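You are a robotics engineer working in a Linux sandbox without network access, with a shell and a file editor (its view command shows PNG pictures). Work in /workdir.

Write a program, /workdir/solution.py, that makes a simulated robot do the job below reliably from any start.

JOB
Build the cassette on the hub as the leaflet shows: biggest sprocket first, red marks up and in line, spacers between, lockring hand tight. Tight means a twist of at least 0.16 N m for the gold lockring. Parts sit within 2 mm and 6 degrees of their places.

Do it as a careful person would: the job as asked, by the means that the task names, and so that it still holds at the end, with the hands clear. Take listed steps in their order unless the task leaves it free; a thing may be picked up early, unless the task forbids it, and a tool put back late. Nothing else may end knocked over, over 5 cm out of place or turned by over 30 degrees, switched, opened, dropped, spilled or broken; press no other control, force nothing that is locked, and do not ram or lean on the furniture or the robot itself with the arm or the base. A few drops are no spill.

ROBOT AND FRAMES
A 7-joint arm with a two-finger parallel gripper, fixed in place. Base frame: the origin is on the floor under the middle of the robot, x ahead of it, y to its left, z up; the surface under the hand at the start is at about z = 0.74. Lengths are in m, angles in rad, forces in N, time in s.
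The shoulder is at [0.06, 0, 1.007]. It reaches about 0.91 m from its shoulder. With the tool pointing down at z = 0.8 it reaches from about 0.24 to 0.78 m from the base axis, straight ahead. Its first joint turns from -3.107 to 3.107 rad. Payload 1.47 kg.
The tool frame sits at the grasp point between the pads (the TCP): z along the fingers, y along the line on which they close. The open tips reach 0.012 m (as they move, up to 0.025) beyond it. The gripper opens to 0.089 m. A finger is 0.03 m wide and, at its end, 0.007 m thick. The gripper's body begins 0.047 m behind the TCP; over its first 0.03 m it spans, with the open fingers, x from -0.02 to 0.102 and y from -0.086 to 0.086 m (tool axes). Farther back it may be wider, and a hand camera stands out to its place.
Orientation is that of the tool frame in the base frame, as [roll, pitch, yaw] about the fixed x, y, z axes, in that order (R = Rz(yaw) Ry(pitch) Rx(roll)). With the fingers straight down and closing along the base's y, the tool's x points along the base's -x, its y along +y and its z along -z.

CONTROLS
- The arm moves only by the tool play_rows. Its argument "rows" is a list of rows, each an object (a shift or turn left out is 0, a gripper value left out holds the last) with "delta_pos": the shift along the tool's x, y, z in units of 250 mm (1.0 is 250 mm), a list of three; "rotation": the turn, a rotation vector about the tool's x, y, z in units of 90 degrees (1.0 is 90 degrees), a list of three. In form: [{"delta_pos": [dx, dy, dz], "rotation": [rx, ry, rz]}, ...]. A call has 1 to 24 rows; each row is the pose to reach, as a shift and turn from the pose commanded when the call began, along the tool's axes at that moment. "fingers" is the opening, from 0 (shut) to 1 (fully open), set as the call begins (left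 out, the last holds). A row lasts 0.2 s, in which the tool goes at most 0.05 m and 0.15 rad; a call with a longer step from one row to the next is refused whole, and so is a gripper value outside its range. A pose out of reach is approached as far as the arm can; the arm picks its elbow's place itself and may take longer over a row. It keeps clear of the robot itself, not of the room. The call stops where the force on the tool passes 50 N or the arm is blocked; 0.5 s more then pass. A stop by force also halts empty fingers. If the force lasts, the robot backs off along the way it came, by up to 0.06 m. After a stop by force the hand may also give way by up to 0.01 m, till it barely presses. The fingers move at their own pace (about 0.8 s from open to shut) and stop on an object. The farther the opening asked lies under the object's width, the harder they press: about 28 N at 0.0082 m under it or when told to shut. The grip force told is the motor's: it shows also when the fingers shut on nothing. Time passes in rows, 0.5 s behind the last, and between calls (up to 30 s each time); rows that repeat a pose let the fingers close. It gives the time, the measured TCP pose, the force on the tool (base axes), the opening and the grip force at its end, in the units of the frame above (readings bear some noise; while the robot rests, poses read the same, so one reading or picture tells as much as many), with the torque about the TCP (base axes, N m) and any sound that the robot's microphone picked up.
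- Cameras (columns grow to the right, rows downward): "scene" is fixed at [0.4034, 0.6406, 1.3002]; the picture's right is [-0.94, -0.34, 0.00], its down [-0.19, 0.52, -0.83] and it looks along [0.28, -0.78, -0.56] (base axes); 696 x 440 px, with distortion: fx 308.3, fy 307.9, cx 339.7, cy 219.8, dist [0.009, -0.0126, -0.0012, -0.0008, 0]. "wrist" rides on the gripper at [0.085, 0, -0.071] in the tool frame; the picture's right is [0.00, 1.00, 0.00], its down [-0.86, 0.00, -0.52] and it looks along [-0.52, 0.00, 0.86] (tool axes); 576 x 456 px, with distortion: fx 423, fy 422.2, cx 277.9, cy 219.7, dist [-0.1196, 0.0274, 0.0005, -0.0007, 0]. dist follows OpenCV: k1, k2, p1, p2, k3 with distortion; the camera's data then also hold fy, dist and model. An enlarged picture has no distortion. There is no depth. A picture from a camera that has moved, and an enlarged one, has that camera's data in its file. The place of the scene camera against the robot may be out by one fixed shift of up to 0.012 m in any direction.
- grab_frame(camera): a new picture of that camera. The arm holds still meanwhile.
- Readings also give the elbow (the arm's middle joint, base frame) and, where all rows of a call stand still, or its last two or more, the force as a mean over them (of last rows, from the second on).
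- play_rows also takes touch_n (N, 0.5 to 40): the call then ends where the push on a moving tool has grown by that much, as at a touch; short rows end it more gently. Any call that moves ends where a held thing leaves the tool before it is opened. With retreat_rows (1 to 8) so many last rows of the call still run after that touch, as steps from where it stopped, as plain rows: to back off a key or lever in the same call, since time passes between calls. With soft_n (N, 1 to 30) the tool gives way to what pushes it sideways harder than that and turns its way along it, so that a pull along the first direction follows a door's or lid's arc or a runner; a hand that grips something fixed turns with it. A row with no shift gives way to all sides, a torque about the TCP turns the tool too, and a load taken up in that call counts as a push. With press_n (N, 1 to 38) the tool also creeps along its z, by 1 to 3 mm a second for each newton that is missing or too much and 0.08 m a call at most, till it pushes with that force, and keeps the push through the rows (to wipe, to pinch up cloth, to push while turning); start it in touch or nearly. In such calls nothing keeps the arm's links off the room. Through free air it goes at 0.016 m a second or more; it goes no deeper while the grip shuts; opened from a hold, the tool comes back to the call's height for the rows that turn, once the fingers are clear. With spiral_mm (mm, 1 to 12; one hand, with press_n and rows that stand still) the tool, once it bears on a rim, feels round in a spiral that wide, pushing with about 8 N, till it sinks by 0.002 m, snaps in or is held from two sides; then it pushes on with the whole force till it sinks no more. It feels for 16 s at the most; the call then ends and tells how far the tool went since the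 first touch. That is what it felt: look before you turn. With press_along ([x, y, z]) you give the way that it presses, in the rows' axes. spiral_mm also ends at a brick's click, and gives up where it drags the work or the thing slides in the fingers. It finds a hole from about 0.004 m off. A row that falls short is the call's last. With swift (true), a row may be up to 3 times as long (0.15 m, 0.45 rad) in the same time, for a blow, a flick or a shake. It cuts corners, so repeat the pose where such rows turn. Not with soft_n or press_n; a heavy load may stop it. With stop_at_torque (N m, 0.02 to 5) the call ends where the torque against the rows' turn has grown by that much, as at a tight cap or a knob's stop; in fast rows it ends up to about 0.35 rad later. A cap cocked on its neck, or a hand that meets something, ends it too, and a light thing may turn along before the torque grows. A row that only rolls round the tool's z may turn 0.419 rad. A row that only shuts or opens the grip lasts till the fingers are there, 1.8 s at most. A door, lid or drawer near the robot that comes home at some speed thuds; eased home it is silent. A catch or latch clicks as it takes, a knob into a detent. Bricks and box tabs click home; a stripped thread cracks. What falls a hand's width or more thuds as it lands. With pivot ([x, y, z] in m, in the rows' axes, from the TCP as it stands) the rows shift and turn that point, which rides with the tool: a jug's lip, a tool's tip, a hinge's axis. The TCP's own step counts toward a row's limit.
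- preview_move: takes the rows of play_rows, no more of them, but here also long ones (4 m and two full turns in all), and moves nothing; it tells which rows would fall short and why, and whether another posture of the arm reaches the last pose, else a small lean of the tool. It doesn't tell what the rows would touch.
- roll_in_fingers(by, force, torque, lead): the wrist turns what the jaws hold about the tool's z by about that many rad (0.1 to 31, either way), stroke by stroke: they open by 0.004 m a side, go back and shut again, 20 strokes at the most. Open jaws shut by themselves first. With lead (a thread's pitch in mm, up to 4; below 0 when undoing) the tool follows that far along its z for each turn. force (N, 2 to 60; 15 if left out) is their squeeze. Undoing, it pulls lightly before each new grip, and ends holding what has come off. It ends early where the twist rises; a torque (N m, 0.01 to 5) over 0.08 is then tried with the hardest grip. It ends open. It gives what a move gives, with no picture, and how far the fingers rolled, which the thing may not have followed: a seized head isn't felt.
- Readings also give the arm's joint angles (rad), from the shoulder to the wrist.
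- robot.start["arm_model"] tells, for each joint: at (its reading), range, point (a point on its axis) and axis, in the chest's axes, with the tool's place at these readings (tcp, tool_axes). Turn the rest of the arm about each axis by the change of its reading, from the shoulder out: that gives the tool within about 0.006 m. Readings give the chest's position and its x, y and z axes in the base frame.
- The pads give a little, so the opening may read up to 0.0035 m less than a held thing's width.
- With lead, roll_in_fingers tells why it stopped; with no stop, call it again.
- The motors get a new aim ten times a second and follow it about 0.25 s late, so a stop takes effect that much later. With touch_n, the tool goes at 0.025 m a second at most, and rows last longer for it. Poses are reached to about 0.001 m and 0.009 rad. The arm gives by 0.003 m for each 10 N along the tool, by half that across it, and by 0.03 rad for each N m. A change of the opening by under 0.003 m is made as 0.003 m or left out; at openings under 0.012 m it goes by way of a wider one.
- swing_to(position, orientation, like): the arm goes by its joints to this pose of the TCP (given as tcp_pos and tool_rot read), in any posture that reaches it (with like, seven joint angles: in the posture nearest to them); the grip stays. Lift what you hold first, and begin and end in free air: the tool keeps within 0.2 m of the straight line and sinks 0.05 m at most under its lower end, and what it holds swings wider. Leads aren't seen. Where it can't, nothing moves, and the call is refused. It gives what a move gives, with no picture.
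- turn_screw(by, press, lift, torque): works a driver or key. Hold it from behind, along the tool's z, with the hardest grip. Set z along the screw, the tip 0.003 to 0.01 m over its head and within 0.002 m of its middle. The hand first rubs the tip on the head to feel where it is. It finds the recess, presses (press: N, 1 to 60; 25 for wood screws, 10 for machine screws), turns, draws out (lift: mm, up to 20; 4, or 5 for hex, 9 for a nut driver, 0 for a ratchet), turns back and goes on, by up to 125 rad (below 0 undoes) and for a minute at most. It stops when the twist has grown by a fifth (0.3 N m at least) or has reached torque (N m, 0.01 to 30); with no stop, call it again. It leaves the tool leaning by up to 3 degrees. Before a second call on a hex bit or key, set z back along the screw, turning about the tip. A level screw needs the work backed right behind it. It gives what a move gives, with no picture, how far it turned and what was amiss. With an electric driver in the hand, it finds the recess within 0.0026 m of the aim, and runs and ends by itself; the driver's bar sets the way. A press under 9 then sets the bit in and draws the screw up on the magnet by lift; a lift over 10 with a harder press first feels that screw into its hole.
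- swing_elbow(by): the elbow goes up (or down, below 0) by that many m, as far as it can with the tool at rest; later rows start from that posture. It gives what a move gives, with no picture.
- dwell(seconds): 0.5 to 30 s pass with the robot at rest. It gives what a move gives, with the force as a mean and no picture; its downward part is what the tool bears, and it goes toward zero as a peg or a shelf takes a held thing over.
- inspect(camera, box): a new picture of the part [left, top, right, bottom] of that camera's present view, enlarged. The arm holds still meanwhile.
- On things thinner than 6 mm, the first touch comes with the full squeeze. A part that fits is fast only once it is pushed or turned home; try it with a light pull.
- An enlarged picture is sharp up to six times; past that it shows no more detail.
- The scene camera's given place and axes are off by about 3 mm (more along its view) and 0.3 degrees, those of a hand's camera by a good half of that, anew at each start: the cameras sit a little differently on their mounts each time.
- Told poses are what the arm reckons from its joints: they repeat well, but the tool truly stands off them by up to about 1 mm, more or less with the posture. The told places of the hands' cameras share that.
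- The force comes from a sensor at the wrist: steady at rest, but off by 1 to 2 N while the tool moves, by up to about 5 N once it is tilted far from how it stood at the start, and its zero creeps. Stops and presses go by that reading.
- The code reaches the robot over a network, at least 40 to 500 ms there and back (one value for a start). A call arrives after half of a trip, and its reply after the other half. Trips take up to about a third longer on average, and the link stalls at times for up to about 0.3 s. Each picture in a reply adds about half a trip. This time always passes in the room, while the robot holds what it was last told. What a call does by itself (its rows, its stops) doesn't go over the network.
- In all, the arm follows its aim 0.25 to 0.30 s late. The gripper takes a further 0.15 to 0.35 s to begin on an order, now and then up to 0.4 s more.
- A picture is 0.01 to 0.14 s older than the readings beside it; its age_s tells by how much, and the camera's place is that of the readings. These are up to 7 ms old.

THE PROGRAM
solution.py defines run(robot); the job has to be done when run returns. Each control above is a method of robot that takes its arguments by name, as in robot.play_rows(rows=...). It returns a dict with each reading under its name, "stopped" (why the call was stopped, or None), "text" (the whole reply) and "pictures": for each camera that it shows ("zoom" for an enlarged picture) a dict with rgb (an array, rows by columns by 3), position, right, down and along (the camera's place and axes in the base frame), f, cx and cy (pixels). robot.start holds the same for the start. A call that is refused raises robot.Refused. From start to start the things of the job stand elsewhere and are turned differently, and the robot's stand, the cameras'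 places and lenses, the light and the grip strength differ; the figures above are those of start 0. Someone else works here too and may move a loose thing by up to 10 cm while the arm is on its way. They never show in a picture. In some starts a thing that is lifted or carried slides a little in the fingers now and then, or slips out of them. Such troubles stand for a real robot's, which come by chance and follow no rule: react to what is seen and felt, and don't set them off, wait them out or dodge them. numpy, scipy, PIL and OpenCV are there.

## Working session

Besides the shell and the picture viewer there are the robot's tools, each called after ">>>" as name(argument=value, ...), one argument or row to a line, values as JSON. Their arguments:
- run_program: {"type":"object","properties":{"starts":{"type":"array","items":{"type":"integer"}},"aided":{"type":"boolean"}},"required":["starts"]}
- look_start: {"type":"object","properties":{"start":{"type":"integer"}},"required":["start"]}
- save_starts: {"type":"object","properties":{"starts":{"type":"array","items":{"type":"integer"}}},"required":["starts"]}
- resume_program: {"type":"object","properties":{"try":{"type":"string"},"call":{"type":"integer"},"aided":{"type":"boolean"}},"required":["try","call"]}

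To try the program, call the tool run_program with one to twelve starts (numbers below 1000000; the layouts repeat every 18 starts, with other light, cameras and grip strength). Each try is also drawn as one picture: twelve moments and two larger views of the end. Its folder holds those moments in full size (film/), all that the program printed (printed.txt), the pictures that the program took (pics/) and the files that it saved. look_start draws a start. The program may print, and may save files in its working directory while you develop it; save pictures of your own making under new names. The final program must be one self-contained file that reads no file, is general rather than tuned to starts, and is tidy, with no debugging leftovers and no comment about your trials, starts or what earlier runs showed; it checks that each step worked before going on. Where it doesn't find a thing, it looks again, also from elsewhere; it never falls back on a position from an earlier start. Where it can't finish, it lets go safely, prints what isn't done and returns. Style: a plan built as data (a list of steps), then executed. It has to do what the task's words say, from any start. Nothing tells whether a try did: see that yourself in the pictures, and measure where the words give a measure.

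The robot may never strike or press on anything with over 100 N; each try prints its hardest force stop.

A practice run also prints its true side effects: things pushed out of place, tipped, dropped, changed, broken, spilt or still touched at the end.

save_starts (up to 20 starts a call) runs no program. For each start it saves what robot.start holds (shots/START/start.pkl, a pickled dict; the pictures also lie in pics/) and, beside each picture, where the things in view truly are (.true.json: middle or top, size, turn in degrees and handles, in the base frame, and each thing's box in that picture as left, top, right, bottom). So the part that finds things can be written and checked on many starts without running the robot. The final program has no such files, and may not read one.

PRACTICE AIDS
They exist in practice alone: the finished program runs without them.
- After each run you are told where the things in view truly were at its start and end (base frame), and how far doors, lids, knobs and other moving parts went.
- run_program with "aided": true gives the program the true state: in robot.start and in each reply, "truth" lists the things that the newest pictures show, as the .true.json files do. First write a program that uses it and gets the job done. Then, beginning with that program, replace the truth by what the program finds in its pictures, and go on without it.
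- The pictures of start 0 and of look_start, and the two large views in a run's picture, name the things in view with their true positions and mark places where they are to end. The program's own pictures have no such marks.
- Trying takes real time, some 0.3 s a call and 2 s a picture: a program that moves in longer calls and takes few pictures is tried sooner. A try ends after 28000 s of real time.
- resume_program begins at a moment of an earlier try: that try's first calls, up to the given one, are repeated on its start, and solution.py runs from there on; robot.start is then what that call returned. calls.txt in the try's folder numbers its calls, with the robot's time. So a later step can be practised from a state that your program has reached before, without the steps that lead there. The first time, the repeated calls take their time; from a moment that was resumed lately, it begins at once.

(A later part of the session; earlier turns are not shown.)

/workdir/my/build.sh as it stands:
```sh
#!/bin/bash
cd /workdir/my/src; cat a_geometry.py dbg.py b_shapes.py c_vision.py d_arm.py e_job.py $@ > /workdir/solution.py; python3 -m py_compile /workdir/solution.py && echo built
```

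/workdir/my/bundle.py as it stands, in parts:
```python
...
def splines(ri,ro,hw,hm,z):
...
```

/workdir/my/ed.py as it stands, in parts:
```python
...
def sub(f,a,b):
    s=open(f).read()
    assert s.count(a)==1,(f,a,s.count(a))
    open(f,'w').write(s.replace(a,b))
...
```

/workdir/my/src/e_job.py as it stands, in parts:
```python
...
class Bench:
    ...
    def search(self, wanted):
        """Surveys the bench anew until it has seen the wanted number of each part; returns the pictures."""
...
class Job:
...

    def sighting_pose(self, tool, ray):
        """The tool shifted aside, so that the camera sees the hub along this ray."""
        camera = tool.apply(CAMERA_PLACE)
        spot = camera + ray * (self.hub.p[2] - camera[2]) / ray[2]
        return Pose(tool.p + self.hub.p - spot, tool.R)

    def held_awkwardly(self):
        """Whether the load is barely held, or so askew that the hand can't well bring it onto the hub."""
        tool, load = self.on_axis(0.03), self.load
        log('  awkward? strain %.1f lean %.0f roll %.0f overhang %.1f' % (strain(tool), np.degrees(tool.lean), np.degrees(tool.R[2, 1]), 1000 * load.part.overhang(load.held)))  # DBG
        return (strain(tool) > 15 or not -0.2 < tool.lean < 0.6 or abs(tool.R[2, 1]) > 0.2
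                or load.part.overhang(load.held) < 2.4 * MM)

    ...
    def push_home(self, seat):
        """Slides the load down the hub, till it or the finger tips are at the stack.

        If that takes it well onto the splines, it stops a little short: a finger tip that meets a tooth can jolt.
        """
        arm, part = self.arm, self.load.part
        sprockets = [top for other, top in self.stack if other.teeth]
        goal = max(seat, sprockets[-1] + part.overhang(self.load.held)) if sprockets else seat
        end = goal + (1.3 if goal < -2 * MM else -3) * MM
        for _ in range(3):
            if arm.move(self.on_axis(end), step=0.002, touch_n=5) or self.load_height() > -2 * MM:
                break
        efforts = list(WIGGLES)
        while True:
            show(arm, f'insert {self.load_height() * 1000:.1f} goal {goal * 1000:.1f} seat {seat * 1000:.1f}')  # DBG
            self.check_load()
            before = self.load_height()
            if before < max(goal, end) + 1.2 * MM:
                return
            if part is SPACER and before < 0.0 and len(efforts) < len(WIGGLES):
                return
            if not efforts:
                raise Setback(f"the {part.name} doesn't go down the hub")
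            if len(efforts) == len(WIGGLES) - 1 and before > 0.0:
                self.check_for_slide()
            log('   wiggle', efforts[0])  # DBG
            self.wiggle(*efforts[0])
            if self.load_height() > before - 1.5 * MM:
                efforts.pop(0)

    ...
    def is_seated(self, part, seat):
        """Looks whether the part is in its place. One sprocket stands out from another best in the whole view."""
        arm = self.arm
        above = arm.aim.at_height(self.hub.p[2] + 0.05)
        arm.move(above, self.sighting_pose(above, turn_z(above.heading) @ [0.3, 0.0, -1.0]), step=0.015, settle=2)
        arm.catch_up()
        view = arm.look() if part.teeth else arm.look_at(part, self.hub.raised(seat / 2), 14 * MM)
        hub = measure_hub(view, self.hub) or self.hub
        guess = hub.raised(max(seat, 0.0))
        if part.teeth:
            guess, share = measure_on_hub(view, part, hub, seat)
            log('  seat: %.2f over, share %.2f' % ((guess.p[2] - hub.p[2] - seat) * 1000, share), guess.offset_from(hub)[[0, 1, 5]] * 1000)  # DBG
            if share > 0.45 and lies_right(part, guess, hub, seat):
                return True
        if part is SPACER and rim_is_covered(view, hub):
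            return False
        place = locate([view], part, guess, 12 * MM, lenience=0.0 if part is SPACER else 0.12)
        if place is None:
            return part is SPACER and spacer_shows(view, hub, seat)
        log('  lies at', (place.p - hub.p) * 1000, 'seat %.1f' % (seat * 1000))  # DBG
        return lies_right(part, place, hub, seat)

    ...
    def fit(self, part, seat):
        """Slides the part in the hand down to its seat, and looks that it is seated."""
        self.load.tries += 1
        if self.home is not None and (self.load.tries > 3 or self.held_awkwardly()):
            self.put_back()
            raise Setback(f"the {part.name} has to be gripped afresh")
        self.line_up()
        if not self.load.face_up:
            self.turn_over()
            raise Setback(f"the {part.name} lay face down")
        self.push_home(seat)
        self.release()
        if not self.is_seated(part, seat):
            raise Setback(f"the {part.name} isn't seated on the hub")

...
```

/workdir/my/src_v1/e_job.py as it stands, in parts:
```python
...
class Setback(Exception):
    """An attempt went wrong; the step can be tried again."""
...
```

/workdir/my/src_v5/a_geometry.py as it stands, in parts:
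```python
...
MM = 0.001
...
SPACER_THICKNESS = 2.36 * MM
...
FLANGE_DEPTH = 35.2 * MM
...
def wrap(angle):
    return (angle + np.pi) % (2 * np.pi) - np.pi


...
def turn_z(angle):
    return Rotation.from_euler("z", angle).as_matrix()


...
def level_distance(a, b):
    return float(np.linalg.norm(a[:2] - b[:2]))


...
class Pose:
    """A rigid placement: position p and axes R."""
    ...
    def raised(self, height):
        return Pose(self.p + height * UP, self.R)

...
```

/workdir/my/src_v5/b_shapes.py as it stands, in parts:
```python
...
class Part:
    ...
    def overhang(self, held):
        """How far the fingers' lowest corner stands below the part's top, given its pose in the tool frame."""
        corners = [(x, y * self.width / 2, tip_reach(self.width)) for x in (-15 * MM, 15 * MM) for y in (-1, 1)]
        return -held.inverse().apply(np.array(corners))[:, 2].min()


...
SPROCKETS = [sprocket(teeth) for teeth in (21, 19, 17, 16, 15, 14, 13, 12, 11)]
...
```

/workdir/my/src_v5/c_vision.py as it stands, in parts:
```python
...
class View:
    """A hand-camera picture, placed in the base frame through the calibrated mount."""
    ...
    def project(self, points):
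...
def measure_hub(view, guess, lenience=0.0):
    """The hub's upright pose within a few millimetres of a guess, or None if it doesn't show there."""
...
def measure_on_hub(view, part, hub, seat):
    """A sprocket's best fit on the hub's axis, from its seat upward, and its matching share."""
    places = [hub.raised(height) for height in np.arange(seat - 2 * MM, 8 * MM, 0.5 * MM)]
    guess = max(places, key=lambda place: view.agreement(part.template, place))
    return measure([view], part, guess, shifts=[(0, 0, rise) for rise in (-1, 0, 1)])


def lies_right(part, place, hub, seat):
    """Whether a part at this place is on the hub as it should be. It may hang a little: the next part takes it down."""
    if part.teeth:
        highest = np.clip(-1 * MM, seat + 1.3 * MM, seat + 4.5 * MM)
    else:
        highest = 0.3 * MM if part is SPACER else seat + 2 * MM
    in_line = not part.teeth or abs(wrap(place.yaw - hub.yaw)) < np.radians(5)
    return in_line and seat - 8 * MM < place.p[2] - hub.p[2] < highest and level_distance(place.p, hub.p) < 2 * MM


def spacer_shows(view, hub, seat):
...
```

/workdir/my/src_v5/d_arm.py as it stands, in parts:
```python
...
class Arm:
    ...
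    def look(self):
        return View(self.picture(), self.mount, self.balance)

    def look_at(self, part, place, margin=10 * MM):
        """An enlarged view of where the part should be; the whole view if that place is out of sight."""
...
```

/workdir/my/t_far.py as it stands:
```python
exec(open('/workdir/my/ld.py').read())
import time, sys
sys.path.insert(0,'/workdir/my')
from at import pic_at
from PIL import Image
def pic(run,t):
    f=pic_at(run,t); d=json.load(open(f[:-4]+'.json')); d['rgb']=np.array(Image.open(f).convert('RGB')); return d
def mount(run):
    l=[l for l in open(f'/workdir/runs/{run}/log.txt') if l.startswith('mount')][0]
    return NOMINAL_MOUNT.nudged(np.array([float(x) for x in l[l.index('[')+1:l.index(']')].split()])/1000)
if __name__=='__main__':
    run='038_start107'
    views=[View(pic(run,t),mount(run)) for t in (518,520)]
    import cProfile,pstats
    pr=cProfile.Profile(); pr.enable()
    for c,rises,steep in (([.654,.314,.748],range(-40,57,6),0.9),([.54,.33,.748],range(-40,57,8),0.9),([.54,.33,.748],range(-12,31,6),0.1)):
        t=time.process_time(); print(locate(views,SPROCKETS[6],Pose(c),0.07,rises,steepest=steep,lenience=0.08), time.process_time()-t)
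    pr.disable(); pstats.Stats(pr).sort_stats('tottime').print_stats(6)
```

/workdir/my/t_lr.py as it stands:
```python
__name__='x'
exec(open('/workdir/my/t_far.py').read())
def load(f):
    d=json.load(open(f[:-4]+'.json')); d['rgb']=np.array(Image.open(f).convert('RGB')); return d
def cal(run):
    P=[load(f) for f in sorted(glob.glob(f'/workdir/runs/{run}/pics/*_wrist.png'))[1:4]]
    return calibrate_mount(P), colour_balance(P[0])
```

```bash
cd /workdir/my; cat > t_top.py <<'PY'
exec(open('/workdir/my/t_lr.py').read())
import re,sys
log=lambda *a,**k:None
part=SPROCKETS[-1]
seat=-FLANGE_DEPTH+9*1.8*MM+8*SPACER_THICKNESS
for run in sys.argv[1:]:
    txt=open(f'/workdir/runs/{run}/log.txt').read()
    if 'put on the lockring' not in txt: continue
    m=re.search(r'   hub \[([^\]]*)\] yaw (\S+)',txt.split('===== put on the lockring')[1])
    if not m: continue
    hub=Pose(np.array([float(x) for x in m[1].split()])*MM,turn_z(np.radians(float(m[2]))))
    mo,bal=cal(run)
    out=[]
    for f in sorted(glob.glob(f'/workdir/runs/{run}/pics/*_zoom.png'),key=lambda f:int(f.split('/')[-1].split('_')[0]))[::-1][:45]:
        v=View(load(f),mo,bal)
        if np.linalg.norm(v.project(hub.p)-v.size/2)>0.12*v.size.max() or level_distance(v.tool.p,hub.p)<0.04: continue
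        h=measure_hub(v,hub) or hub
        g,s=measure_on_hub(v,part,h,seat)
        out.append('%s over %.2f share %.2f off %.2f'%(f.split('/')[-1][:4],(g.p[2]-h.p[2]-seat)*1000,s,level_distance(g.p,h.p)*1000))
        if len(out)==2: break
    print(run,' | '.join(out),flush=True)
PY
A=$(cd ../runs; ls -d 038* 047* 051* 037*); B=$(cd ../runs; ls -d 052* 064*); (python3 t_top.py $A > /tmp/a.txt 2>&1 &) ; python3 t_top.py $B; sleep 5; cat /tmp/a.txt
```

```text
052_start2020 475_ over -0.56 share 0.21 off 0.57 | 465_ over -0.48 share 0.87 off 0.49
052_start2023 404_ over -0.82 share 0.87 off 0.19 | 385_ over 7.73 share 0.24 off 0.44
052_start2028 457_ over 0.02 share 0.27 off 0.32 | 448_ over -0.35 share 0.91 off 0.31
052_start2029 415_ over -0.22 share 0.32 off 0.20 | 406_ over -0.33 share 0.92 off 0.38
052_start2030 394_ over -0.49 share 0.94 off 0.17 | 374_ over 3.91 share 0.28 off 0.36
052_start2031 396_ over -0.15 share 0.90 off 0.32 | 377_ over 4.18 share 0.26 off 0.50
052_start2032 430_ over -2.06 share 0.17 off 0.76 | 421_ over -0.32 share 0.93 off 0.40
052_start2033 400_ over -0.38 share 0.93 off 0.10 | 381_ over -1.82 share 0.48 off 0.33
064_start2034 424_ over -0.50 share 0.24 off 0.48 | 414_ over -0.36 share 0.88 off 0.29
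064_start2037 409_ over 6.25 share 0.27 off 0.97 | 390_ over 8.48 share 0.26 off 0.24
064_start2041 387_ over -0.44 share 0.93 off 0.52 | 366_ over 8.15 share 0.33 off 0.33
064_start2044 416_ over -0.49 share 0.26 off 0.18 | 407_ over -0.47 share 0.93 off 0.35
064_start2045 383_ over -0.54 share 0.90 off 0.50 | 362_ over 6.17 share 0.23 off 0.18
064_start2048 400_ over -0.47 share 0.93 off 0.31 | 380_ over 3.19 share 0.26 off 0.33
038_start100 
038_start101 
038_start102 
038_start103 
038_start105 
038_start106 
038_start111 
047_start8 
051_start2019 393_ over -0.47 share 0.93 off 0.31 | 374_ over 8.23 share 0.25 off 0.15
051_start2020 520_ over 0.80 share 0.19 off 0.40 | 510_ over -0.58 share 0.84 off 0.46
051_start2026 431_ over -0.48 share 0.25 off 0.46 | 422_ over -0.38 share 0.90 off 0.32
```

```bash
cd /workdir/my; python3 - <<'PY'
from ed import *
sub('c_vision.py','''    in_line = not part.teeth or abs(wrap(place.yaw - hub.yaw)) < np.radians(5)
    return in_line and seat - 8 * MM < place.p[2] - hub.p[2] < highest and level_distance(place.p, hub.p) < 2 * MM
''','''    in_line = not part.teeth or abs(wrap(place.yaw - hub.yaw)) < np.radians(5)
    centred = level_distance(place.p, hub.p) < (1 if part is SPROCKETS[-1] else 2) * MM
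    return in_line and centred and seat - 8 * MM < place.p[2] - hub.p[2] < highest
''')
sub('e_job.py','''        """Looks whether the part is in its place. One sprocket stands out from another best in the whole view."""
        arm = self.arm
''','''        """Looks whether the part is in its place.

        One sprocket stands out from another best in the whole view. The last one needs a closer look, as it is
        hardly higher when it lies on the hub's rim.
        """
        arm, closely = self.arm, part not in SPROCKETS[:-1]
''')
sub('e_job.py','''        view = arm.look() if part.teeth else arm.look_at(part, self.hub.raised(seat / 2), 14 * MM)
''','''        view = arm.look_at(part, self.hub.raised(seat / 2), 14 * MM) if closely else arm.look()
''')
sub('e_job.py','''            if share > 0.45 and lies_right''','''            if share > (0.6 if closely else 0.45) and lies_right''')
sub('e_job.py','''        sprockets = [top for other, top in self.stack if other.teeth]
        goal = max(seat, sprockets[-1] + part.overhang(self.load.held)) if sprockets else seat
''','''        goal = max(seat, self.lowest_reach())
''')
sub('e_job.py','''    def sighting_pose(self, tool, ray):''','''    def lowest_reach(self):
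        """The load's height at which the finger tips come down on the stack."""
        sprockets = [top for part, top in self.stack if part.teeth]
        return sprockets[-1] + self.load.part.overhang(self.load.held) if sprockets else -FLANGE_DEPTH

    def sighting_pose(self, tool, ray):''')
sub('e_job.py','''    def held_awkwardly(self):''','''    def held_too_deep(self):
        """Whether the finger tips would keep the sprocket in the hand from getting down to the splines."""
        return self.load.part.teeth > 0 and self.lowest_reach() > self.load.part.thickness + 0.7 * MM

    def held_awkwardly(self):''')
sub('e_job.py','''(self.load.tries > 3 or self.held_awkwardly()):''','''(self.load.tries > 3 or self.held_awkwardly() or self.held_too_deep()):''')
sub('e_job.py','''            raise Setback(f"the {part.name} lay face down")
''','''            raise Setback(f"the {part.name} lay face down")
        if self.home is not None and self.held_too_deep():
            raise Setback(f"the {part.name} sits too deep in the fingers")
''')
PY
grep -n "def fit" -A22 src/e_job.py; ./build.sh
```

```text
500:    def fit(self, part, seat):
501-        """Slides the part in the hand down to its seat, and looks that it is seated."""
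502-        self.load.tries += 1
503-        if self.home is not None and (self.load.tries > 3 or self.held_awkwardly() or self.held_too_deep()):
504-            self.put_back()
505-            raise Setback(f"the {part.name} has to be gripped afresh")
506-        self.line_up()
507-        if not self.load.face_up:
508-            self.turn_over()
509-            raise Setback(f"the {part.name} lay face down")
510-        if self.home is not None and self.held_too_deep():
511-            raise Setback(f"the {part.name} sits too deep in the fingers")
512-        self.push_home(seat)
513-        self.release()
514-        if not self.is_seated(part, seat):
515-            raise Setback(f"the {part.name} isn't seated on the hub")
516-
517-    def put_on(self, part):
518-        """Adds the part to the stack."""
519-        top = self.stack[-1][1] if self.stack else -FLANGE_DEPTH
520-        seat = THREAD_START if part is LOCKRING else top + part.thickness
521-        if self.load is None:
522-            self.fetch(part, seat)
built
```

>>> run_program(
  starts=[2037,3999,4003,4007,4010,4006],
)

```text
start 2037: the program ran to its end; ended at 638 s after 257 calls; force stops 0; side effects: none; picture: runs/065_start2037/film.png
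truly, at the start (base frame, m): twenty-one tooth sprocket middle [0.366, 0.298, 0.777], turned -61.0 degrees; blue spacer middle [0.595, 0.083, 0.771], turned -44.0 degrees; nineteen tooth sprocket middle [0.444, 0.215, 0.777], turned -59.0 degrees; blue spacer middle [0.642, 0.039, 0.771], turned -44.0 degrees; seventeen tooth sprocket middle [0.515, 0.142, 0.777], turned -23.0 degrees; blue spacer middle [0.688, -0.006, 0.771], turned -44.0 degrees; sixteen tooth sprocket middle [0.444, 0.379, 0.777], turned -73.0 degrees; blue spacer middle [0.64, 0.129, 0.771], turned -44.0 degrees; fifteen tooth sprocket middle [0.508, 0.302, 0.777], turned -38.0 degrees; blue spacer middle [0.686, 0.085, 0.771], turned -44.0 degrees; fourteen tooth sprocket middle [0.576, 0.226, 0.777], turned -29.0 degrees; blue spacer middle [0.732, 0.041, 0.771], turned -44.0 degrees; thirteen tooth sprocket middle [0.515, 0.44, 0.777], turned -66.0 degrees; blue spacer middle [0.684, 0.175, 0.771], turned -44.0 degrees; twelve tooth sprocket middle [0.578, 0.367, 0.777], turned -76.0 degrees; blue spacer middle [0.73, 0.131, 0.771], turned -44.0 degrees
truly, at the end (base frame, m): twenty-one tooth sprocket middle [0.772, 0.221, 0.825], turned -45.0 degrees; blue spacer middle [0.597, 0.082, 0.771], turned -44.0 degrees; nineteen tooth sprocket middle [0.772, 0.221, 0.829], turned -45.0 degrees; blue spacer middle [0.643, 0.038, 0.771], turned -44.0 degrees; seventeen tooth sprocket middle [0.515, 0.142, 0.777], turned -23.0 degrees; blue spacer middle [0.689, -0.006, 0.771], turned -44.0 degrees; sixteen tooth sprocket middle [0.444, 0.379, 0.777], turned -73.0 degrees; blue spacer middle [0.643, 0.127, 0.771], turned -44.0 degrees; fifteen tooth sprocket middle [0.508, 0.302, 0.777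], turned -38.0 degrees; blue spacer middle [0.687, 0.084, 0.771], turned -44.0 degrees; fourteen tooth sprocket middle [0.576, 0.226, 0.777], turned -29.0 degrees; blue spacer middle [0.733, 0.04, 0.771], turned -44.0 degrees; thirteen tooth sprocket middle [0.515, 0.44, 0.777], turned -66.0 degrees; blue spacer middle [0.597, 0.163, 0.748], turned -108.0 degrees; twelve tooth sprocket middle [0.578, 0.367, 0.777], turned -76.0 degrees; eleven tooth sprocket middle [0.639, 0.295, 0.777], turned -60.0 degrees
Trying to put on spacer 2: it slipped out of the fingers
Trying to put on spacer 2: it slipped out of the fingers
Trying to put on spacer 2: the fingers met something above the spacer
Trying to put on spacer 2: the fingers met something above the spacer
Trying to put on spacer 2: the fingers met something above the spacer
Trying to put on spacer 2: the fingers met something above the spacer
Trying to put on spacer 2: the spacer isn't in the hand
Trying to put on spacer 2: the spacer isn't in the hand
Trying to put on spacer 2: the fingers met something above the spacer
Trying to put on spacer 2: the fingers met something above the spacer
Trying to put on spacer 2: the fingers met something above the spacer
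Trying to put on spacer 2: the fingers met something above the spacer
Not done: put on spacer 2; put on the 17-tooth sprocket; put on spacer 3; put on the 16-tooth sprocket; put on spacer 4; put on the 15-tooth sprocket; put on spacer 5; put on the 14-tooth sprocket; put on spacer 6; put on the 13-tooth sprocket; put on spacer 7; put on the 12-tooth sprocket; put on spacer 8; put on the 11-tooth sprocket; put on the lockring; screw the lockring tight; take the hand away

start 3999: the program ran to its end; ended at 839 s after 493 calls; force stops 0; side effects: none; picture: runs/065_start3999/film.png
truly, at the start (base frame, m): twenty-one tooth sprocket middle [0.366, 0.298, 0.777], turned -61.0 degrees; blue spacer middle [0.595, 0.083, 0.771], turned -44.0 degrees; nineteen tooth sprocket middle [0.444, 0.215, 0.777], turned -59.0 degrees; blue spacer middle [0.642, 0.039, 0.771], turned -44.0 degrees; seventeen tooth sprocket middle [0.515, 0.142, 0.777], turned -23.0 degrees; blue spacer middle [0.688, -0.006, 0.771], turned -44.0 degrees; sixteen tooth sprocket middle [0.444, 0.379, 0.777], turned -73.0 degrees; blue spacer middle [0.64, 0.129, 0.771], turned -44.0 degrees; fifteen tooth sprocket middle [0.508, 0.302, 0.777], turned -38.0 degrees; blue spacer middle [0.686, 0.085, 0.771], turned -44.0 degrees; fourteen tooth sprocket middle [0.576, 0.226, 0.777], turned -29.0 degrees; blue spacer middle [0.732, 0.041, 0.771], turned -44.0 degrees; thirteen tooth sprocket middle [0.515, 0.44, 0.777], turned -66.0 degrees; blue spacer middle [0.684, 0.175, 0.771], turned -44.0 degrees; twelve tooth sprocket middle [0.578, 0.367, 0.777], turned -76.0 degrees; blue spacer middle [0.73, 0.131, 0.771], turned -44.0 degrees
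truly, at the end (base frame, m): twenty-one tooth sprocket middle [0.772, 0.221, 0.825], turned -44.0 degrees; nineteen tooth sprocket middle [0.772, 0.221, 0.829], turned -45.0 degrees; blue spacer middle [0.772, 0.22, 0.852], turned -70.0 degrees; seventeen tooth sprocket middle [0.772, 0.221, 0.833], turned -45.0 degrees; blue spacer middle [0.773, 0.221, 0.856], turned 21.0 degrees; sixteen tooth sprocket middle [0.772, 0.221, 0.837], turned -44.0 degrees; fifteen tooth sprocket middle [0.772, 0.221, 0.842], turned -45.0 degrees; fourteen tooth sprocket middle [0.772, 0.221, 0.846], turned -45.0 degrees; thirteen tooth sprocket middle [0.772, 0.221, 0.85], turned -45.0 degrees; twelve tooth sprocket middle [0.772, 0.221, 0.854], turned -45.0 degrees; eleven tooth sprocket middle [0.772, 0.221, 0.858], turned -45.0 degrees; gold lockring middle [0.772, 0.22, 0.862], turned -76.0 degrees; spacer board middle [0.685, 0.085, 0.757], turned -44.0 degrees; sprocket board middle [0.509, 0.294, 0.76], turned -45.0 degrees; white parts box lid flap middle [0.805, 0.018, 0.741], turned to 0.0 degrees (shut 90.0, open 0.0); leaflet middle [0.873, 0.414, 0.873], turned -44.0 degrees
truly, parts that move: white parts box lid flap turns from 90 (shut) to 0 (open) degrees: 0 at the start, 0 to 0 on the way, 0 at the end
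Trying to put on the 17-tooth sprocket: it slipped out of the fingers
The cassette is built and its lockring is tight.

start 4003: the program ran to its end; ended at 835 s after 482 calls; force stops 0; side effects: none; picture: runs/065_start4003/film.png
truly, at the start (base frame, m): twenty-one tooth sprocket middle [0.378, 0.313, 0.777], turned -62.0 degrees; blue spacer middle [0.584, 0.062, 0.771], turned -39.0 degrees; nineteen tooth sprocket middle [0.456, 0.23, 0.777], turned -59.0 degrees; blue spacer middle [0.633, 0.021, 0.771], turned -39.0 degrees; seventeen tooth sprocket middle [0.527, 0.156, 0.777], turned -23.0 degrees; blue spacer middle [0.683, -0.019, 0.771], turned -39.0 degrees; sixteen tooth sprocket middle [0.456, 0.394, 0.777], turned -74.0 degrees; blue spacer middle [0.624, 0.112, 0.771], turned -39.0 degrees; fifteen tooth sprocket middle [0.52, 0.316, 0.777], turned -38.0 degrees; blue spacer middle [0.674, 0.071, 0.771], turned -39.0 degrees; fourteen tooth sprocket middle [0.588, 0.24, 0.777], turned -29.0 degrees; blue spacer middle [0.723, 0.03, 0.771], turned -39.0 degrees; thirteen tooth sprocket middle [0.528, 0.455, 0.777], turned -67.0 degrees; blue spacer middle [0.665, 0.161, 0.771], turned -39.0 degrees; twelve tooth sprocket middle [0.59, 0.381, 0.777], turned -76.0 degrees; blue spacer middle [0.714, 0.121, 0.771], turned -39.0 degrees
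truly, at the end (base frame, m): twenty-one tooth sprocket middle [0.772, 0.221, 0.825], turned -45.0 degrees; nineteen tooth sprocket middle [0.772, 0.221, 0.829], turned -46.0 degrees; seventeen tooth sprocket middle [0.772, 0.221, 0.833], turned -45.0 degrees; blue spacer middle [0.772, 0.22, 0.856], turned -70.0 degrees; sixteen tooth sprocket middle [0.772, 0.221, 0.837], turned -46.0 degrees; fifteen tooth sprocket middle [0.772, 0.221, 0.842], turned -45.0 degrees; fourteen tooth sprocket middle [0.772, 0.221, 0.846], turned -45.0 degrees; thirteen tooth sprocket middle [0.772, 0.221, 0.85], turned -46.0 degrees; twelve tooth sprocket middle [0.772, 0.221, 0.854], turned -45.0 degrees; eleven tooth sprocket middle [0.772, 0.221, 0.858], turned -45.0 degrees; gold lockring middle [0.772, 0.22, 0.862], turned -139.0 degrees; spacer board middle [0.673, 0.071, 0.757], turned -39.0 degrees; sprocket board middle [0.521, 0.309, 0.76], turned -45.0 degrees; white parts box lid flap middle [0.805, 0.018, 0.741], turned to 0.0 degrees (shut 90.0, open 0.0); leaflet middle [0.875, 0.432, 0.873], turned -34.0 degrees; white parts box left lid wing middle [0.79, -0.113, 0.741], turned to 0.0 degrees (shut 90.0, open 0.0)
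truly, parts that move: white parts box lid flap turns from 90 (shut) to 0 (open) degrees: 0 at the start, 0 to 0 on the way, 0 at the end; white parts box left lid wing turns from 90 (shut) to 0 (open) degrees: 0 at the start, 0 to 0 on the way, 0 at the end
The cassette is built and its lockring is tight.

start 4007: the program ran to its end; ended at 1007 s after 512 calls; force stops 0; side effects: none; picture: runs/065_start4007/film.png
truly, at the start (base frame, m): twenty-one tooth sprocket middle [0.364, 0.379, 0.777], turned -64.0 degrees; blue spacer middle [0.574, 0.151, 0.771], turned -43.0 degrees; nineteen tooth sprocket middle [0.438, 0.293, 0.777], turned -62.0 degrees; blue spacer middle [0.621, 0.108, 0.771], turned -43.0 degrees; seventeen tooth sprocket middle [0.505, 0.216, 0.777], turned -26.0 degrees; blue spacer middle [0.668, 0.064, 0.771], turned -43.0 degrees; sixteen tooth sprocket middle [0.445, 0.457, 0.777], turned -76.0 degrees; blue spacer middle [0.618, 0.198, 0.771], turned -43.0 degrees; fifteen tooth sprocket middle [0.505, 0.376, 0.777], turned -40.0 degrees; blue spacer middle [0.665, 0.155, 0.771], turned -43.0 degrees; fourteen tooth sprocket middle [0.57, 0.297, 0.777], turned -32.0 degrees; blue spacer middle [0.711, 0.111, 0.771], turned -43.0 degrees; thirteen tooth sprocket middle [0.52, 0.514, 0.777], turned -69.0 degrees; blue spacer middle [0.661, 0.245, 0.771], turned -43.0 degrees; twelve tooth sprocket middle [0.579, 0.438, 0.777], turned -79.0 degrees; blue spacer middle [0.708, 0.202, 0.771], turned -43.0 degrees
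truly, at the end (base frame, m): twenty-one tooth sprocket middle [0.772, 0.292, 0.825], turned -45.0 degrees; blue spacer middle [0.773, 0.292, 0.852], turned 20.0 degrees; nineteen tooth sprocket middle [0.772, 0.291, 0.829], turned -45.0 degrees; seventeen tooth sprocket middle [0.772, 0.292, 0.833], turned -45.0 degrees; blue spacer middle [0.773, 0.291, 0.856], turned -71.0 degrees; sixteen tooth sprocket middle [0.772, 0.292, 0.837], turned -45.0 degrees; fifteen tooth sprocket middle [0.772, 0.292, 0.842], turned -45.0 degrees; fourteen tooth sprocket middle [0.772, 0.292, 0.846], turned -45.0 degrees; thirteen tooth sprocket middle [0.772, 0.291, 0.85], turned -45.0 degrees; twelve tooth sprocket middle [0.772, 0.292, 0.854], turned -45.0 degrees; eleven tooth sprocket middle [0.773, 0.291, 0.858], turned -45.0 degrees; gold lockring middle [0.772, 0.291, 0.862], turned -50.0 degrees; spacer board middle [0.664, 0.155, 0.757], turned -43.0 degrees; sprocket board middle [0.506, 0.369, 0.76], turned -47.0 degrees; white parts box lid flap middle [0.805, 0.089, 0.741], turned to 0.0 degrees (shut 90.0, open 0.0); white parts box left lid wing middle [0.79, -0.043, 0.741], turned to 0.0 degrees (shut 90.0, open 0.0)
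truly, parts that move: white parts box lid flap turns from 90 (shut) to 0 (open) degrees: 0 at the start, 0 to 0 on the way, 0 at the end; white parts box left lid wing turns from 90 (shut) to 0 (open) degrees: 0 at the start, 0 to 0 on the way, 0 at the end
The cassette is built and its lockring is tight.

start 4010: the program ran to its end; ended at 1120 s after 573 calls; force stops 0; side effects: none; picture: runs/065_start4010/film.png
truly, at the start (base frame, m): twenty-one tooth sprocket middle [0.366, 0.376, 0.777], turned -66.0 degrees; blue spacer middle [0.578, 0.138, 0.771], turned -43.0 degrees; nineteen tooth sprocket middle [0.437, 0.287, 0.777], turned -64.0 degrees; blue spacer middle [0.625, 0.094, 0.771], turned -43.0 degrees; seventeen tooth sprocket middle [0.502, 0.209, 0.777], turned -27.0 degrees; blue spacer middle [0.672, 0.05, 0.771], turned -43.0 degrees; sixteen tooth sprocket middle [0.45, 0.451, 0.777], turned -78.0 degrees; blue spacer middle [0.621, 0.184, 0.771], turned -43.0 degrees; fifteen tooth sprocket middle [0.507, 0.368, 0.777], turned -42.0 degrees; blue spacer middle [0.668, 0.141, 0.771], turned -43.0 degrees; fourteen tooth sprocket middle [0.569, 0.287, 0.777], turned -33.0 degrees; blue spacer middle [0.715, 0.097, 0.771], turned -43.0 degrees; thirteen tooth sprocket middle [0.526, 0.506, 0.777], turned -71.0 degrees; blue spacer middle [0.665, 0.231, 0.771], turned -43.0 degrees; twelve tooth sprocket middle [0.583, 0.428, 0.777], turned -81.0 degrees; blue spacer middle [0.712, 0.188, 0.771], turned -43.0 degrees
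truly, at the end (base frame, m): twenty-one tooth sprocket middle [0.772, 0.292, 0.825], turned -45.0 degrees; blue spacer middle [0.773, 0.292, 0.852], turned 20.0 degrees; nineteen tooth sprocket middle [0.772, 0.291, 0.829], turned -45.0 degrees; seventeen tooth sprocket middle [0.772, 0.292, 0.833], turned -45.0 degrees; blue spacer middle [0.772, 0.291, 0.856], turned -70.0 degrees; sixteen tooth sprocket middle [0.772, 0.292, 0.837], turned -44.0 degrees; fifteen tooth sprocket middle [0.772, 0.292, 0.842], turned -45.0 degrees; fourteen tooth sprocket middle [0.772, 0.291, 0.846], turned -45.0 degrees; thirteen tooth sprocket middle [0.772, 0.292, 0.85], turned -45.0 degrees; twelve tooth sprocket middle [0.772, 0.292, 0.854], turned -45.0 degrees; eleven tooth sprocket middle [0.772, 0.291, 0.858], turned -45.0 degrees; gold lockring middle [0.772, 0.291, 0.862], turned -73.0 degrees; spacer board middle [0.668, 0.141, 0.757], turned -43.0 degrees; sprocket board middle [0.508, 0.361, 0.76], turned -49.0 degrees; white parts box lid flap middle [0.805, 0.089, 0.741], turned to 0.0 degrees (shut 90.0, open 0.0); white parts box left lid wing middle [0.79, -0.043, 0.741], turned to 0.0 degrees (shut 90.0, open 0.0)
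truly, parts that move: white parts box lid flap turns from 90 (shut) to 0 (open) degrees: 0 at the start, 0 to 0 on the way, 0 at the end; white parts box left lid wing turns from 90 (shut) to 0 (open) degrees: 0 at the start, 0 to 0 on the way, 0 at the end
The cassette is built and its lockring is tight.

start 4006: the program ran to its end; ended at 852 s after 441 calls; force stops 0; side effects: none; picture: runs/065_start4006/film.png
truly, at the start (base frame, m): twenty-one tooth sprocket middle [0.272, 0.349, 0.777], turned -62.0 degrees; blue spacer middle [0.468, 0.096, 0.771], turned -42.0 degrees; nineteen tooth sprocket middle [0.35, 0.265, 0.777], turned -59.0 degrees; blue spacer middle [0.516, 0.053, 0.771], turned -42.0 degrees; seventeen tooth sprocket middle [0.421, 0.192, 0.777], turned -23.0 degrees; blue spacer middle [0.563, 0.011, 0.771], turned -42.0 degrees; sixteen tooth sprocket middle [0.35, 0.429, 0.777], turned -74.0 degrees; blue spacer middle [0.511, 0.144, 0.771], turned -42.0 degrees; fifteen tooth sprocket middle [0.414, 0.352, 0.777], turned -38.0 degrees; blue spacer middle [0.559, 0.101, 0.771], turned -42.0 degrees; fourteen tooth sprocket middle [0.481, 0.275, 0.777], turned -29.0 degrees; blue spacer middle [0.606, 0.058, 0.771], turned -42.0 degrees; thirteen tooth sprocket middle [0.422, 0.49, 0.777], turned -67.0 degrees; blue spacer middle [0.554, 0.191, 0.771], turned -42.0 degrees; twelve tooth sprocket middle [0.484, 0.417, 0.777], turned -76.0 degrees; blue spacer middle [0.602, 0.148, 0.771], turned -42.0 degrees
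truly, at the end (base frame, m): twenty-one tooth sprocket middle [0.666, 0.256, 0.825], turned -45.0 degrees; blue spacer middle [0.667, 0.257, 0.852], turned 19.0 degrees; nineteen tooth sprocket middle [0.666, 0.256, 0.829], turned -45.0 degrees; seventeen tooth sprocket middle [0.666, 0.256, 0.833], turned -45.0 degrees; blue spacer middle [0.667, 0.256, 0.856], turned 20.0 degrees; sixteen tooth sprocket middle [0.666, 0.256, 0.837], turned -44.0 degrees; fifteen tooth sprocket middle [0.666, 0.256, 0.842], turned -45.0 degrees; fourteen tooth sprocket middle [0.666, 0.256, 0.846], turned -45.0 degrees; thirteen tooth sprocket middle [0.666, 0.256, 0.85], turned -45.0 degrees; twelve tooth sprocket middle [0.666, 0.256, 0.854], turned -45.0 degrees; eleven tooth sprocket middle [0.666, 0.256, 0.858], turned -45.0 degrees; gold lockring middle [0.666, 0.257, 0.862], turned 53.0 degrees; spacer board middle [0.558, 0.101, 0.757], turned -42.0 degrees; leaflet middle [0.706, 0.435, 0.873], turned -42.0 degrees; sprocket board middle [0.415, 0.344, 0.76], turned -45.0 degrees; white parts box lid flap middle [0.699, 0.053, 0.741], turned to 0.0 degrees (shut 90.0, open 0.0)
truly, parts that move: white parts box lid flap turns from 90 (shut) to 0 (open) degrees: 0 at the start, 0 to 0 on the way, 0 at the end
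The cassette is built and its lockring is tight.
```

```bash
cd /workdir/runs/065_start2037; sed -n '/put on spacer 2/,$p' log.txt | grep -v "note: \['mean" | cut -c1-200 | head -120; ls pics | grep png | tail -62 | tr '\n' ' '
```

```text
===== put on spacer 2
  grip: cost 5.0 wrists -31 -3 lean 27 gap 9.3 hublean 27 slant 0.0
  above t 145.7 p [682.7 174.2 826.3] err [ 0.29  0.13  0.31  3.7  -1.58 -1.08] F [0.4, -0.4, -0.2] T [0.08, 0.04, 0.04] w 0.0527 g 0.0 q [ 0.9 -0.2]
   locate spacer [683.19 175.26 772.39] yaw -0.0 tilt [-0.09 -0.2 ] share 0.79 True shift [-0.03  0.36  1.39] level 0.00
  grip: cost 5.0 wrists -31 -3 lean 27 gap 9.6 hublean 27 slant 0.0
  down -0.2 t 150.5 p [682.6 174.5 793.7] err [ 0.21  0.07 -0.16  3.7  -1.58 -1.08] F [0.3, -0.5, -0.2] T [0.09, 0.03, 0.04] w 0.0527 g 0.1 q [ 0.83 -0.18]
  grip t 152.2 p [682.7 174.4 794.2] err [ 0.31 -0.03  0.34  3.7  -1.58 -1.08] F [0.5, -0.3, 0.1] T [0.07, 0.06, 0.05] w 0.0409 g 27.2 q [ 0.83 -0.18]
  weight 0.30 of 0.00
  awkward? strain 0.0 lean 27 roll -0 overhang 6.5
  sight t 157.4 p [700.7 194.  909. ] err [-0.06 -0.41  0.   -1.68  2.98  0.75] F [0.3, -0.2, -0.3] T [0.05, 0.03, 0.02] w 0.0409 g 27.5 q [0.76 0.37]
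   hub [771.82 219.95 858.8 ] yaw -134.9 tilt [ 0.01 -0.01] share 0.87 moved [ 0.02 -0.03 -0.03]
   locate spacer [701.67 194.67 887.21] yaw -26.2 tilt [ 0.11 -0.02] share 0.77 True shift [0.31 0.45 0.07] level 0.00
   note: ['stopped in row 4: the held thing left the tool; the commanded pose is now the measured one']
  SLIPPED t 160.5 p [763.  216.4 909.3] err [0. 0. 0. 0. 0. 0.] F [0.2, -0.3, -0.2] T [0.06, 0.01, 0.02] w 0.0301 g 0.0 q [0.72 0.33]
TROUBLE it slipped out of the fingers
   hub [772.04 220.25 858.98] yaw -135.0 tilt [ 0.01 -0.  ] share 0.92 moved [0.22 0.3  0.19]
   rim blue 0.00
   locate spacer [771.51 220.02 856.21] yaw -135.0 tilt [-0.42 -0.29] share 0.00 True shift [-0.53 -0.23 -2.78] level 0.34
   blue [0. 0. 0. 0. 0. 0. 0. 0. 0.]
  looking at [771.82 219.95 858.8 ] 174.6
   locate spacer [771.93 219.86 858.53] yaw 0.0 tilt [-0.04  0.62] share 0.00 True shift [ 0.11 -0.09 -0.27] level 0.85
   locate spacer [764.19 217.16 749.15] yaw -0.0 tilt [0.08 0.02] share 0.00 True shift [ 0.24 -0.14  1.15] level 0.85
   locate spacer [771.93 219.86 858.53] yaw 0.0 tilt [-0.04  0.62] share 0.00 True shift [ 0.11 -0.09 -0.27] level 0.85
   locate spacer [764.19 217.16 749.15] yaw -0.0 tilt [0.08 0.02] share 0.00 True shift [ 0.24 -0.14  1.15] level 0.85
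   locate spacer [878.67 217.25 747.58] yaw 0.0 tilt [ 0.09 -0.01] share 0.00 True shift [-0.28 -0.05 -0.42] level 0.00
   locate spacer [820.87 316.55 748.55] yaw 0.0 tilt [ 0.03 -0.18] share 0.00 True shift [-0.59 -0.34  0.55] level 0.00
   locate spacer [706.63 316.97 747.89] yaw 0.0 tilt [-0.05  0.11] share 0.00 True shift [ 0.18  0.08 -0.11] level 0.00
   locate spacer [648.92 216.24 747.42] yaw 0.0 tilt [ 0.03 -0.08] share 0.00 True shift [-0.03 -1.06 -0.58] level 0.00
   locate spacer [706.55 117.61 747.36] yaw -0.0 tilt [-0.31 -0.35] share 0.00 True shift [ 0.1  -0.1  -0.64] level 0.00
   locate spacer [820.93 117.76 748.25] yaw -0.0 tilt [0.04 0.06] share 0.00 True shift [-0.53  0.06  0.25] level 0.00
   locate spacer [878.67 217.25 747.58] yaw 0.0 tilt [ 0.09 -0.01] share 0.00 True shift [-0.28 -0.05 -0.42] level 0.85
   locate spacer [820.87 316.55 748.55] yaw 0.0 tilt [ 0.03 -0.18] share 0.00 True shift [-0.59 -0.34  0.55] level 0.85
   locate spacer [706.63 316.97 747.89] yaw 0.0 tilt [-0.05  0.11] share 0.00 True shift [ 0.18  0.08 -0.11] level 0.85
   locate spacer [648.92 216.24 747.42] yaw 0.0 tilt [ 0.03 -0.08] share 0.00 True shift [-0.03 -1.06 -0.58] level 0.85
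   locate spacer [659.6   66.89 714.48] yaw 5.7 tilt [-31.89  16.85] share 0.30 True shift [-46.85 -50.82 -33.52] level 0.85
   locate spacer [820.93 117.76 748.25] yaw -0.0 tilt [0.04 0.06] share 0.00 True shift [-0.53  0.06  0.25] level 0.85
  looking at [639.21 293.9  776.5 ] 209.3
   locate spacer [639.53 294.25 747.41] yaw -0.0 tilt [-0.01 -0.06] share 0.00 True shift [ 0.32  0.35 -0.59] level 0.85
   locate spacer [639.53 294.25 747.41] yaw -0.0 tilt [-0.01 -0.06] share 0.00 True shift [ 0.32  0.35 -0.59] level 0.85
   locate spacer [754.46 294.57 746.93] yaw -0.0 tilt [-0.   -0.21] share 0.00 True shift [ 0.25  0.67 -1.07] level 0.00
   locate spacer [696.26 393.41 747.56] yaw -0.0 tilt [0.06 0.04] share 0.00 True shift [-0.45 -0.09 -0.44] level 0.00
   locate spacer [581.76 393.92 746.76] yaw 0.0 tilt [ 0.03 -0.05] share 0.00 True shift [ 0.05  0.43 -1.24] level 0.00
   locate spacer [524.75 293.5  749.1 ] yaw 0.0 tilt [0.01 0.02] share 0.00 True shift [ 0.54 -0.4   1.1 ] level 0.00
   locate spacer [597.01 172.9  759.61] yaw 0.0 tilt [-0.16  0.17] share 0.29 True shift [ 15.3  -21.41  11.61] level 0.00
   locate spacer [696.97 195.35 748.51] yaw 0.0 tilt [-0.08  0.17] share 0.00 True shift [0.26 1.04 0.51] level 0.00
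   locate spacer [772.85 267.53 707.08] yaw 0.0 tilt [ 0.04 -0.07] share 0.27 True shift [ 18.64 -26.37 -40.92] level 0.85
   locate spacer [696.26 393.41 747.56] yaw -0.0 tilt [0.06 0.04] share 0.00 True shift [-0.45 -0.09 -0.44] level 0.85
   locate spacer [581.76 393.92 746.76] yaw 0.0 tilt [ 0.03 -0.05] share 0.00 True shift [ 0.05  0.43 -1.24] level 0.85
   locate spacer [524.75 293.5  749.1 ] yaw 0.0 tilt [0.01 0.02] share 0.00 True shift [ 0.54 -0.4   1.1 ] level 0.85
   locate spacer [595.32 170.1  750.87] yaw 1.8 tilt [ 17.05 -17.86] share 0.48 True shift [ 13.61 -24.2    2.87] level 0.85
  grip: cost 4.7 wrists 68 -5 lean 10 gap 8.0 hublean 35 slant 0.6
  above t 250.9 p [596.7 169.2 824.4] err [ 0.6   0.02  0.75 -2.91 -1.93  3.59] F [0.0, -0.1, 0.0] T [0.03, -0.01, 0.0] w 0.0527 g 0.1 q [0.43 1.57]
   locate spacer [595.06 170.   750.57] yaw 1.8 tilt [ 17.46 -17.83] share 0.73 True shift [-0.27 -0.1  -0.29] level 0.00
  grip: cost 6.3 wrists 68 -5 lean 10 gap 7.6 hublean 36 slant 0.7
   note: ["stopped in row 13: the force on the tool changed by as much as was asked; the commanded pose now lies on the row's line, as far along as the tool got"]
  down 4.9 t 257.8 p [596.2 169.2 774.5] err [ 0.36  0.13  0.   -2.91 -1.93  3.59] F [-0.6, -0.2, 0.6] T [0.04, -0.02, 0.0] w 0.0527 g 0.1 q [0.37 1.63]
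  SLIPPED t 260.8 p [596.3 170.1 777.5] err [0. 0. 0. 0. 0. 0.] F [0.3, 0.8, 1.9] T [-0.02, 0.0, -0.01] w 0.038 g 0.0 q [0.38 1.62]
TROUBLE it slipped out of the fingers
  looking at [575.55 225.13 776.5 ] 276.1
   locate spacer [593.72 167.37 750.16] yaw 4.0 tilt [ 17.12 -17.08] share 0.77 True shift [-1.6  -2.73  2.16] level 0.34
  grip: cost 17.0 wrists 57 -7 lean 10 gap 6.9 hublean 35 slant 0.7
  above t 294.3 p [595.1 167.  823.4] err [ 0.45  0.41 -0.07  1.06  3.72  2.86] F [-0.1, 0.0, -0.2] T [0.01, -0.01, -0.01] w 0.0524 g 0.0 q [0.83 1.55]
   locate spacer [593.81 167.43 750.41] yaw 4.1 tilt [ 17.39 -17.35] share 0.74 True shift [0.09 0.06 0.25] level 0.00
  grip: cost 17.1 wrists 57 -7 lean 10 gap 6.9 hublean 35 slant 0.8
   note: ["stopped in row 13: the force on the tool changed by as much as was asked; the commanded pose now lies on the row's line, as far along as the tool got"]
  down 5.2 t 300.8 p [595.  166.6 774.6] err [ 0.26 -0.05  0.    2.57  2.45  3.2 ] F [-0.4, -0.4, 0.6] T [0.06, -0.02, 0.0] w 0.0524 g 0.1 q [0.76 1.63]
TROUBLE the fingers met something above the spacer
  looking at [639.21 127.9  771.  ] 316.0
   locate spacer [593.33 168.15 748.84] yaw 0.0 tilt [ 0.62 -1.32] share 0.71 True shift [-0.4   0.78  0.84] level 0.00
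  grip: cost 13.0 wrists -83 -3 lean 16 gap 6.5 hublean 15 slant 0.1
  above t 329.2 p [592.6 173.4 826.6] err [ 0.29 -0.51  0.46  1.79 -0.09 -3.44] F [0.3, -0.2, -0.1] T [0.05, 0.04, 0.0] w 0.0527 g 0.0 q [ 0.32 -1.65]
   locate spacer [592.96 167.95 749.08] yaw 0.0 tilt [ 1.23 -1.32] share 0.00 True shift [-0.37 -0.2   0.24] level 0.00
   locate spacer [593.07 167.8  749.33] yaw 0.0 tilt [-0.22  0.39] share 0.00 True shift [-0.25 -0.36  0.5 ] level 0.00
  grip: cost 13.0 wrists -83 -3 lean 16 gap 6.5 hublean 15 slant 0.1
   note: ["stopped in row 14: the force on the tool changed by as much as was asked; the commanded pose now lies on the row's line, as far along as the tool got"]
  down 5.0 t 335.8 p [593.1 173.9 775.5] err [ 0.79 -0.01  0.    1.79 -0.09 -3.44] F [-0.3, -0.4, 0.4] T [0.04, 0.01, -0.02] w 0.0527 g 0.0 q [ 0.32 -1.66]
TROUBLE the fingers met something above the spacer
  looking at [575.55 225.13 776.5 ] 351.7
   locate spacer [597.44 164.48 747.06] yaw 2.3 tilt [ 14.51 -13.88] share 0.80 True shift [ 4.11 -3.67 -0.94] level 0.17
  grip: cost 30.5 wrists 57 -5 lean 10 gap 5.9 hublean 30 slant 0.5
  above t 366.3 p [597.8 163.9 823.4] err [-0.57  0.2  -0.34  3.47  1.69 -1.59] F [0.0, -0.2, 0.1] T [0.04, -0.01, -0.01] w 0.0527 g 0.0 q [-0.09  1.17]
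   locate spacer [596.82 164.62 749.11] yaw 2.2 tilt [ 14.55 -13.61] share 0.82 True shift [-0.62  0.14  2.05] level 0.00
  grip: cost 28.6 wrists 57 -5 lean 10 gap 6.4 hublean 30 slant 0.4
   note: ["stopped in row 14: the force on the tool changed by as much as was asked; the commanded pose now lies on the row's line, as far along as the tool got"]
  down 6.0 t 373.1 p [597.3 163.9 774.4] err [-0.45  0.05  0.    4.98  0.43 -1.25] F [0.0, -0.7, 1.0] T [0.06, -0.01, -0.02] w 0.0527 g 0.1 q [-0.09  1.19]
TROUBLE the fingers met something above the spacer
  looking at [639.21 127.9  771.  ] 389.3
   locate spacer [596.72 165.3  747.93] yaw 0.0 tilt [ 0.95 -0.61] share 0.77 True shift [-0.72  0.82 -0.07] level 0.00
  grip: cost 26.3 wrists -93 -3 lean 22 gap 8.1 hublean 21 slant 0.2
  above t 403.0 p [595.9 168.6 826.4] err [ 0.21  0.47 -0.1  -1.35 -2.06  1.54] F [0.4, -0.3, -0.2] T [0.06, 0.05, 0.0] w 0.0524 g 0.1 q [ 1.18 -1.35]
   locate spacer [597.91 164.01 751.82] yaw -0.0 tilt [ 1.18 -0.25] share 0.28 True shift [ 1.19 -1.29  3.89] level 0.00
   locate spacer [597.94 163.94 751.54] yaw -0.0 tilt [0.74 0.03] share 0.26 True shift [ 1.22 -1.37  3.62] level 0.00
  grip: cost 26.3 wrists -93 -3 lean 22 gap 8.1 hublean 21 slant 0.2
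   note: ["stopped in row 14: the force on the tool changed by as much as was asked; the commanded pose now lies on the row's line, as far along as the tool got"]
  down 6.4 t 410.7 p [596.4 168.2 776.3] err [ 0.71  0.07  0.   -1.72 -1.03  1.99] F [0.0, -0.4, 0.3] T [0.04, 0.08, 0.0] w 0.0527 g 0.2 q [ 1.1  -1.36]
TROUBLE the fingers met something above the spacer
  looking at [639.21 127.9  771.  ] 425.6
   locate spacer [597.12 164.44 750.49] yaw 0.0 tilt [ 0.39 -1.29] share 0.71 True shift [ 0.41 -0.86  2.49] level 0.00
  grip: cost 28.2 wrists -83 -3 lean 16 gap 8.2 hublean 15 slant 0.1
  above t 439.1 p [596.4 169.8 826.1] err [ 0.29 -0.4  -0.12 -2.94 -2.07 -5.77] F [0.2, -0.3, -0.1] T [0.05, 0.02, -0.02] w 0.0527 g 0.1 q [ 0.34 -1.64]
   locate spacer [598.13 164.05 752.79] yaw 0.0 tilt [ 1.07 -1.54] share 0.26 True shift [ 1.   -0.39  2.31] level 0.00
   locate spacer [598.13 163.81 752.34] yaw 0.0 tilt [ 0.43 -0.5 ] share 0.26 True shift [ 1.01 -0.63  1.86] level 0.00
  grip: cost 28.2 wrists -83 -3 lean 16 gap 8.2 hublean 15 slant 0.1
   note: ["stopped in row 13: the force on the tool changed by as much as was asked; the commanded pose now lies on the row's line, as far along as the tool got"]
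  down 3.2 t 446.8 p [595.9 170.3 775.4] err [-0.21  0.1   0.   -3.3   0.01 -5.17] F [0.3, -0.3, 0.5] T [0.04, 0.08, -0.01] w 0.0527 g 0.3 q [ 0.33 -1.65]
  grip t 448.2 p [595.7 169.8 777.1] err [-0.41 -0.4   1.7  -5.77  2.51 -4.35] F [-1.8, -1.4, 3.4] T [0.01, 0.16, -0.04] w 0.0383 g 1.5 q [ 0.33 -1.65]
  LOST t 448.2 p [595.7 169.8 777.1] err [-0.41 -0.4   1.7  -5.77  2.51 -4.35] F [-1.8, -1.4, 3.4] T [0.01, 0.16, -0.04] w 0.0383 g 1.5 q [ 0.33 -1.65]
TROUBLE the spacer isn't in the hand
  looking at [639.21 127.9  771.  ] 462.1
   locate spacer [598.26 163.88 753.54] yaw 0.0 tilt [ 1.13 -0.52] share 0.66 True shift [ 1.14 -0.56  5.54] level 0.00
  grip: cost 29.2 wrists 47 -3 lean 16 gap 9.1 hublean 17 slant 0.0
  above t 474.4 p [603.6 160.7 825.8] err [ 0.28 -0.26 -0.44  2.45  1.19  4.04] F [-0.2, -0.3, -0.1] T [0.05, -0.03, 0.0] w 0.0527 g 0.1 q [0.24 1.26]
   locate spacer [597.08 164.61 749.94] yaw 0.0 tilt [ 2.42 -1.11] share 0.38 True shift [-1.18  0.73 -3.6 ] level 0.00
   locate spacer [597.02 164.67 749.69] yaw 0.0 tilt [ 1.45 -0.89] share 0.38 True shift [-1.24  0.78 -3.86] level 0.00
  grip: cost 29.2 wrists 47 -3 lean 16 gap 9.1 hublean 17 slant 0.0
  down 0.0 t 481.2 p [603.7 160.8 775.3] err [ 0.38 -0.16  0.02  2.45  1.19  4.04] F [0.1, -0.6, 0.5] T [0.03, -0.03, -0.03] w 0.0527 g 0.1 q [0.18 1.34]
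  grip t 482.7 p [603.6 160.9 775.2] err [ 0.28 -0.06 -0.08  4.12  0.21 -4.41] F [-0.2, -0.3, 0.1] T [0.04, -0.04, -0.01] w 0.038 g 0.0 q [0.18 1.34]
  LOST t 482.7 p [603.6 160.9 775.2] err [ 0.28 -0.06 -0.08  4.12  0.21 -4.41] F [-0.2, -0.3, 0.1] T [0.04, -0.04, -0.01] w 0.038 g 0.0 q [0.18 1.34]
TROUBLE the spacer isn't in the hand
  looking at [639.21 127.9  771.  ] 495.2
002_wrist.png 004_wrist.png 007_wrist.png 009_wrist.png 012_wrist.png 015_wrist.png 018_wrist.png 019_zoom.png 023_zoom.png 031_zoom.png 032_zoom.png 034_zoom.png 044_wrist.png 048_zoom.png 056_zoom.png 057_zoom.png 059_zoom.png 069_zoom.png 073_zoom.png 081_zoom.png 082_zoom.png 084_zoom.png 092_wrist.png 095_zoom.png 103_zoom.png 104_zoom.png 108_zoom.png 113_wrist.png 115_wrist.png 118_wrist.png 120_wrist.png 125_zoom.png 137_wrist.png 139_wrist.png 144_zoom.png 154_wrist.png 156_wrist.png 161_zoom.png 171_wrist.png 173_wrist.png 178_zoom.png 188_wrist.png 190_wrist.png 195_zoom.png 204_wrist.png 207_wrist.png 211_zoom.png 220_wrist.png 222_wrist.png 227_zoom.png 235_wrist.png 237_wrist.png 243_zoom.png 253_wrist.png 255_wrist.png 259_zoom.png 269_wrist.png 271_wrist.png 276_zoom.png 286_wrist.png 288_wrist.png 292_zoom.png 
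```

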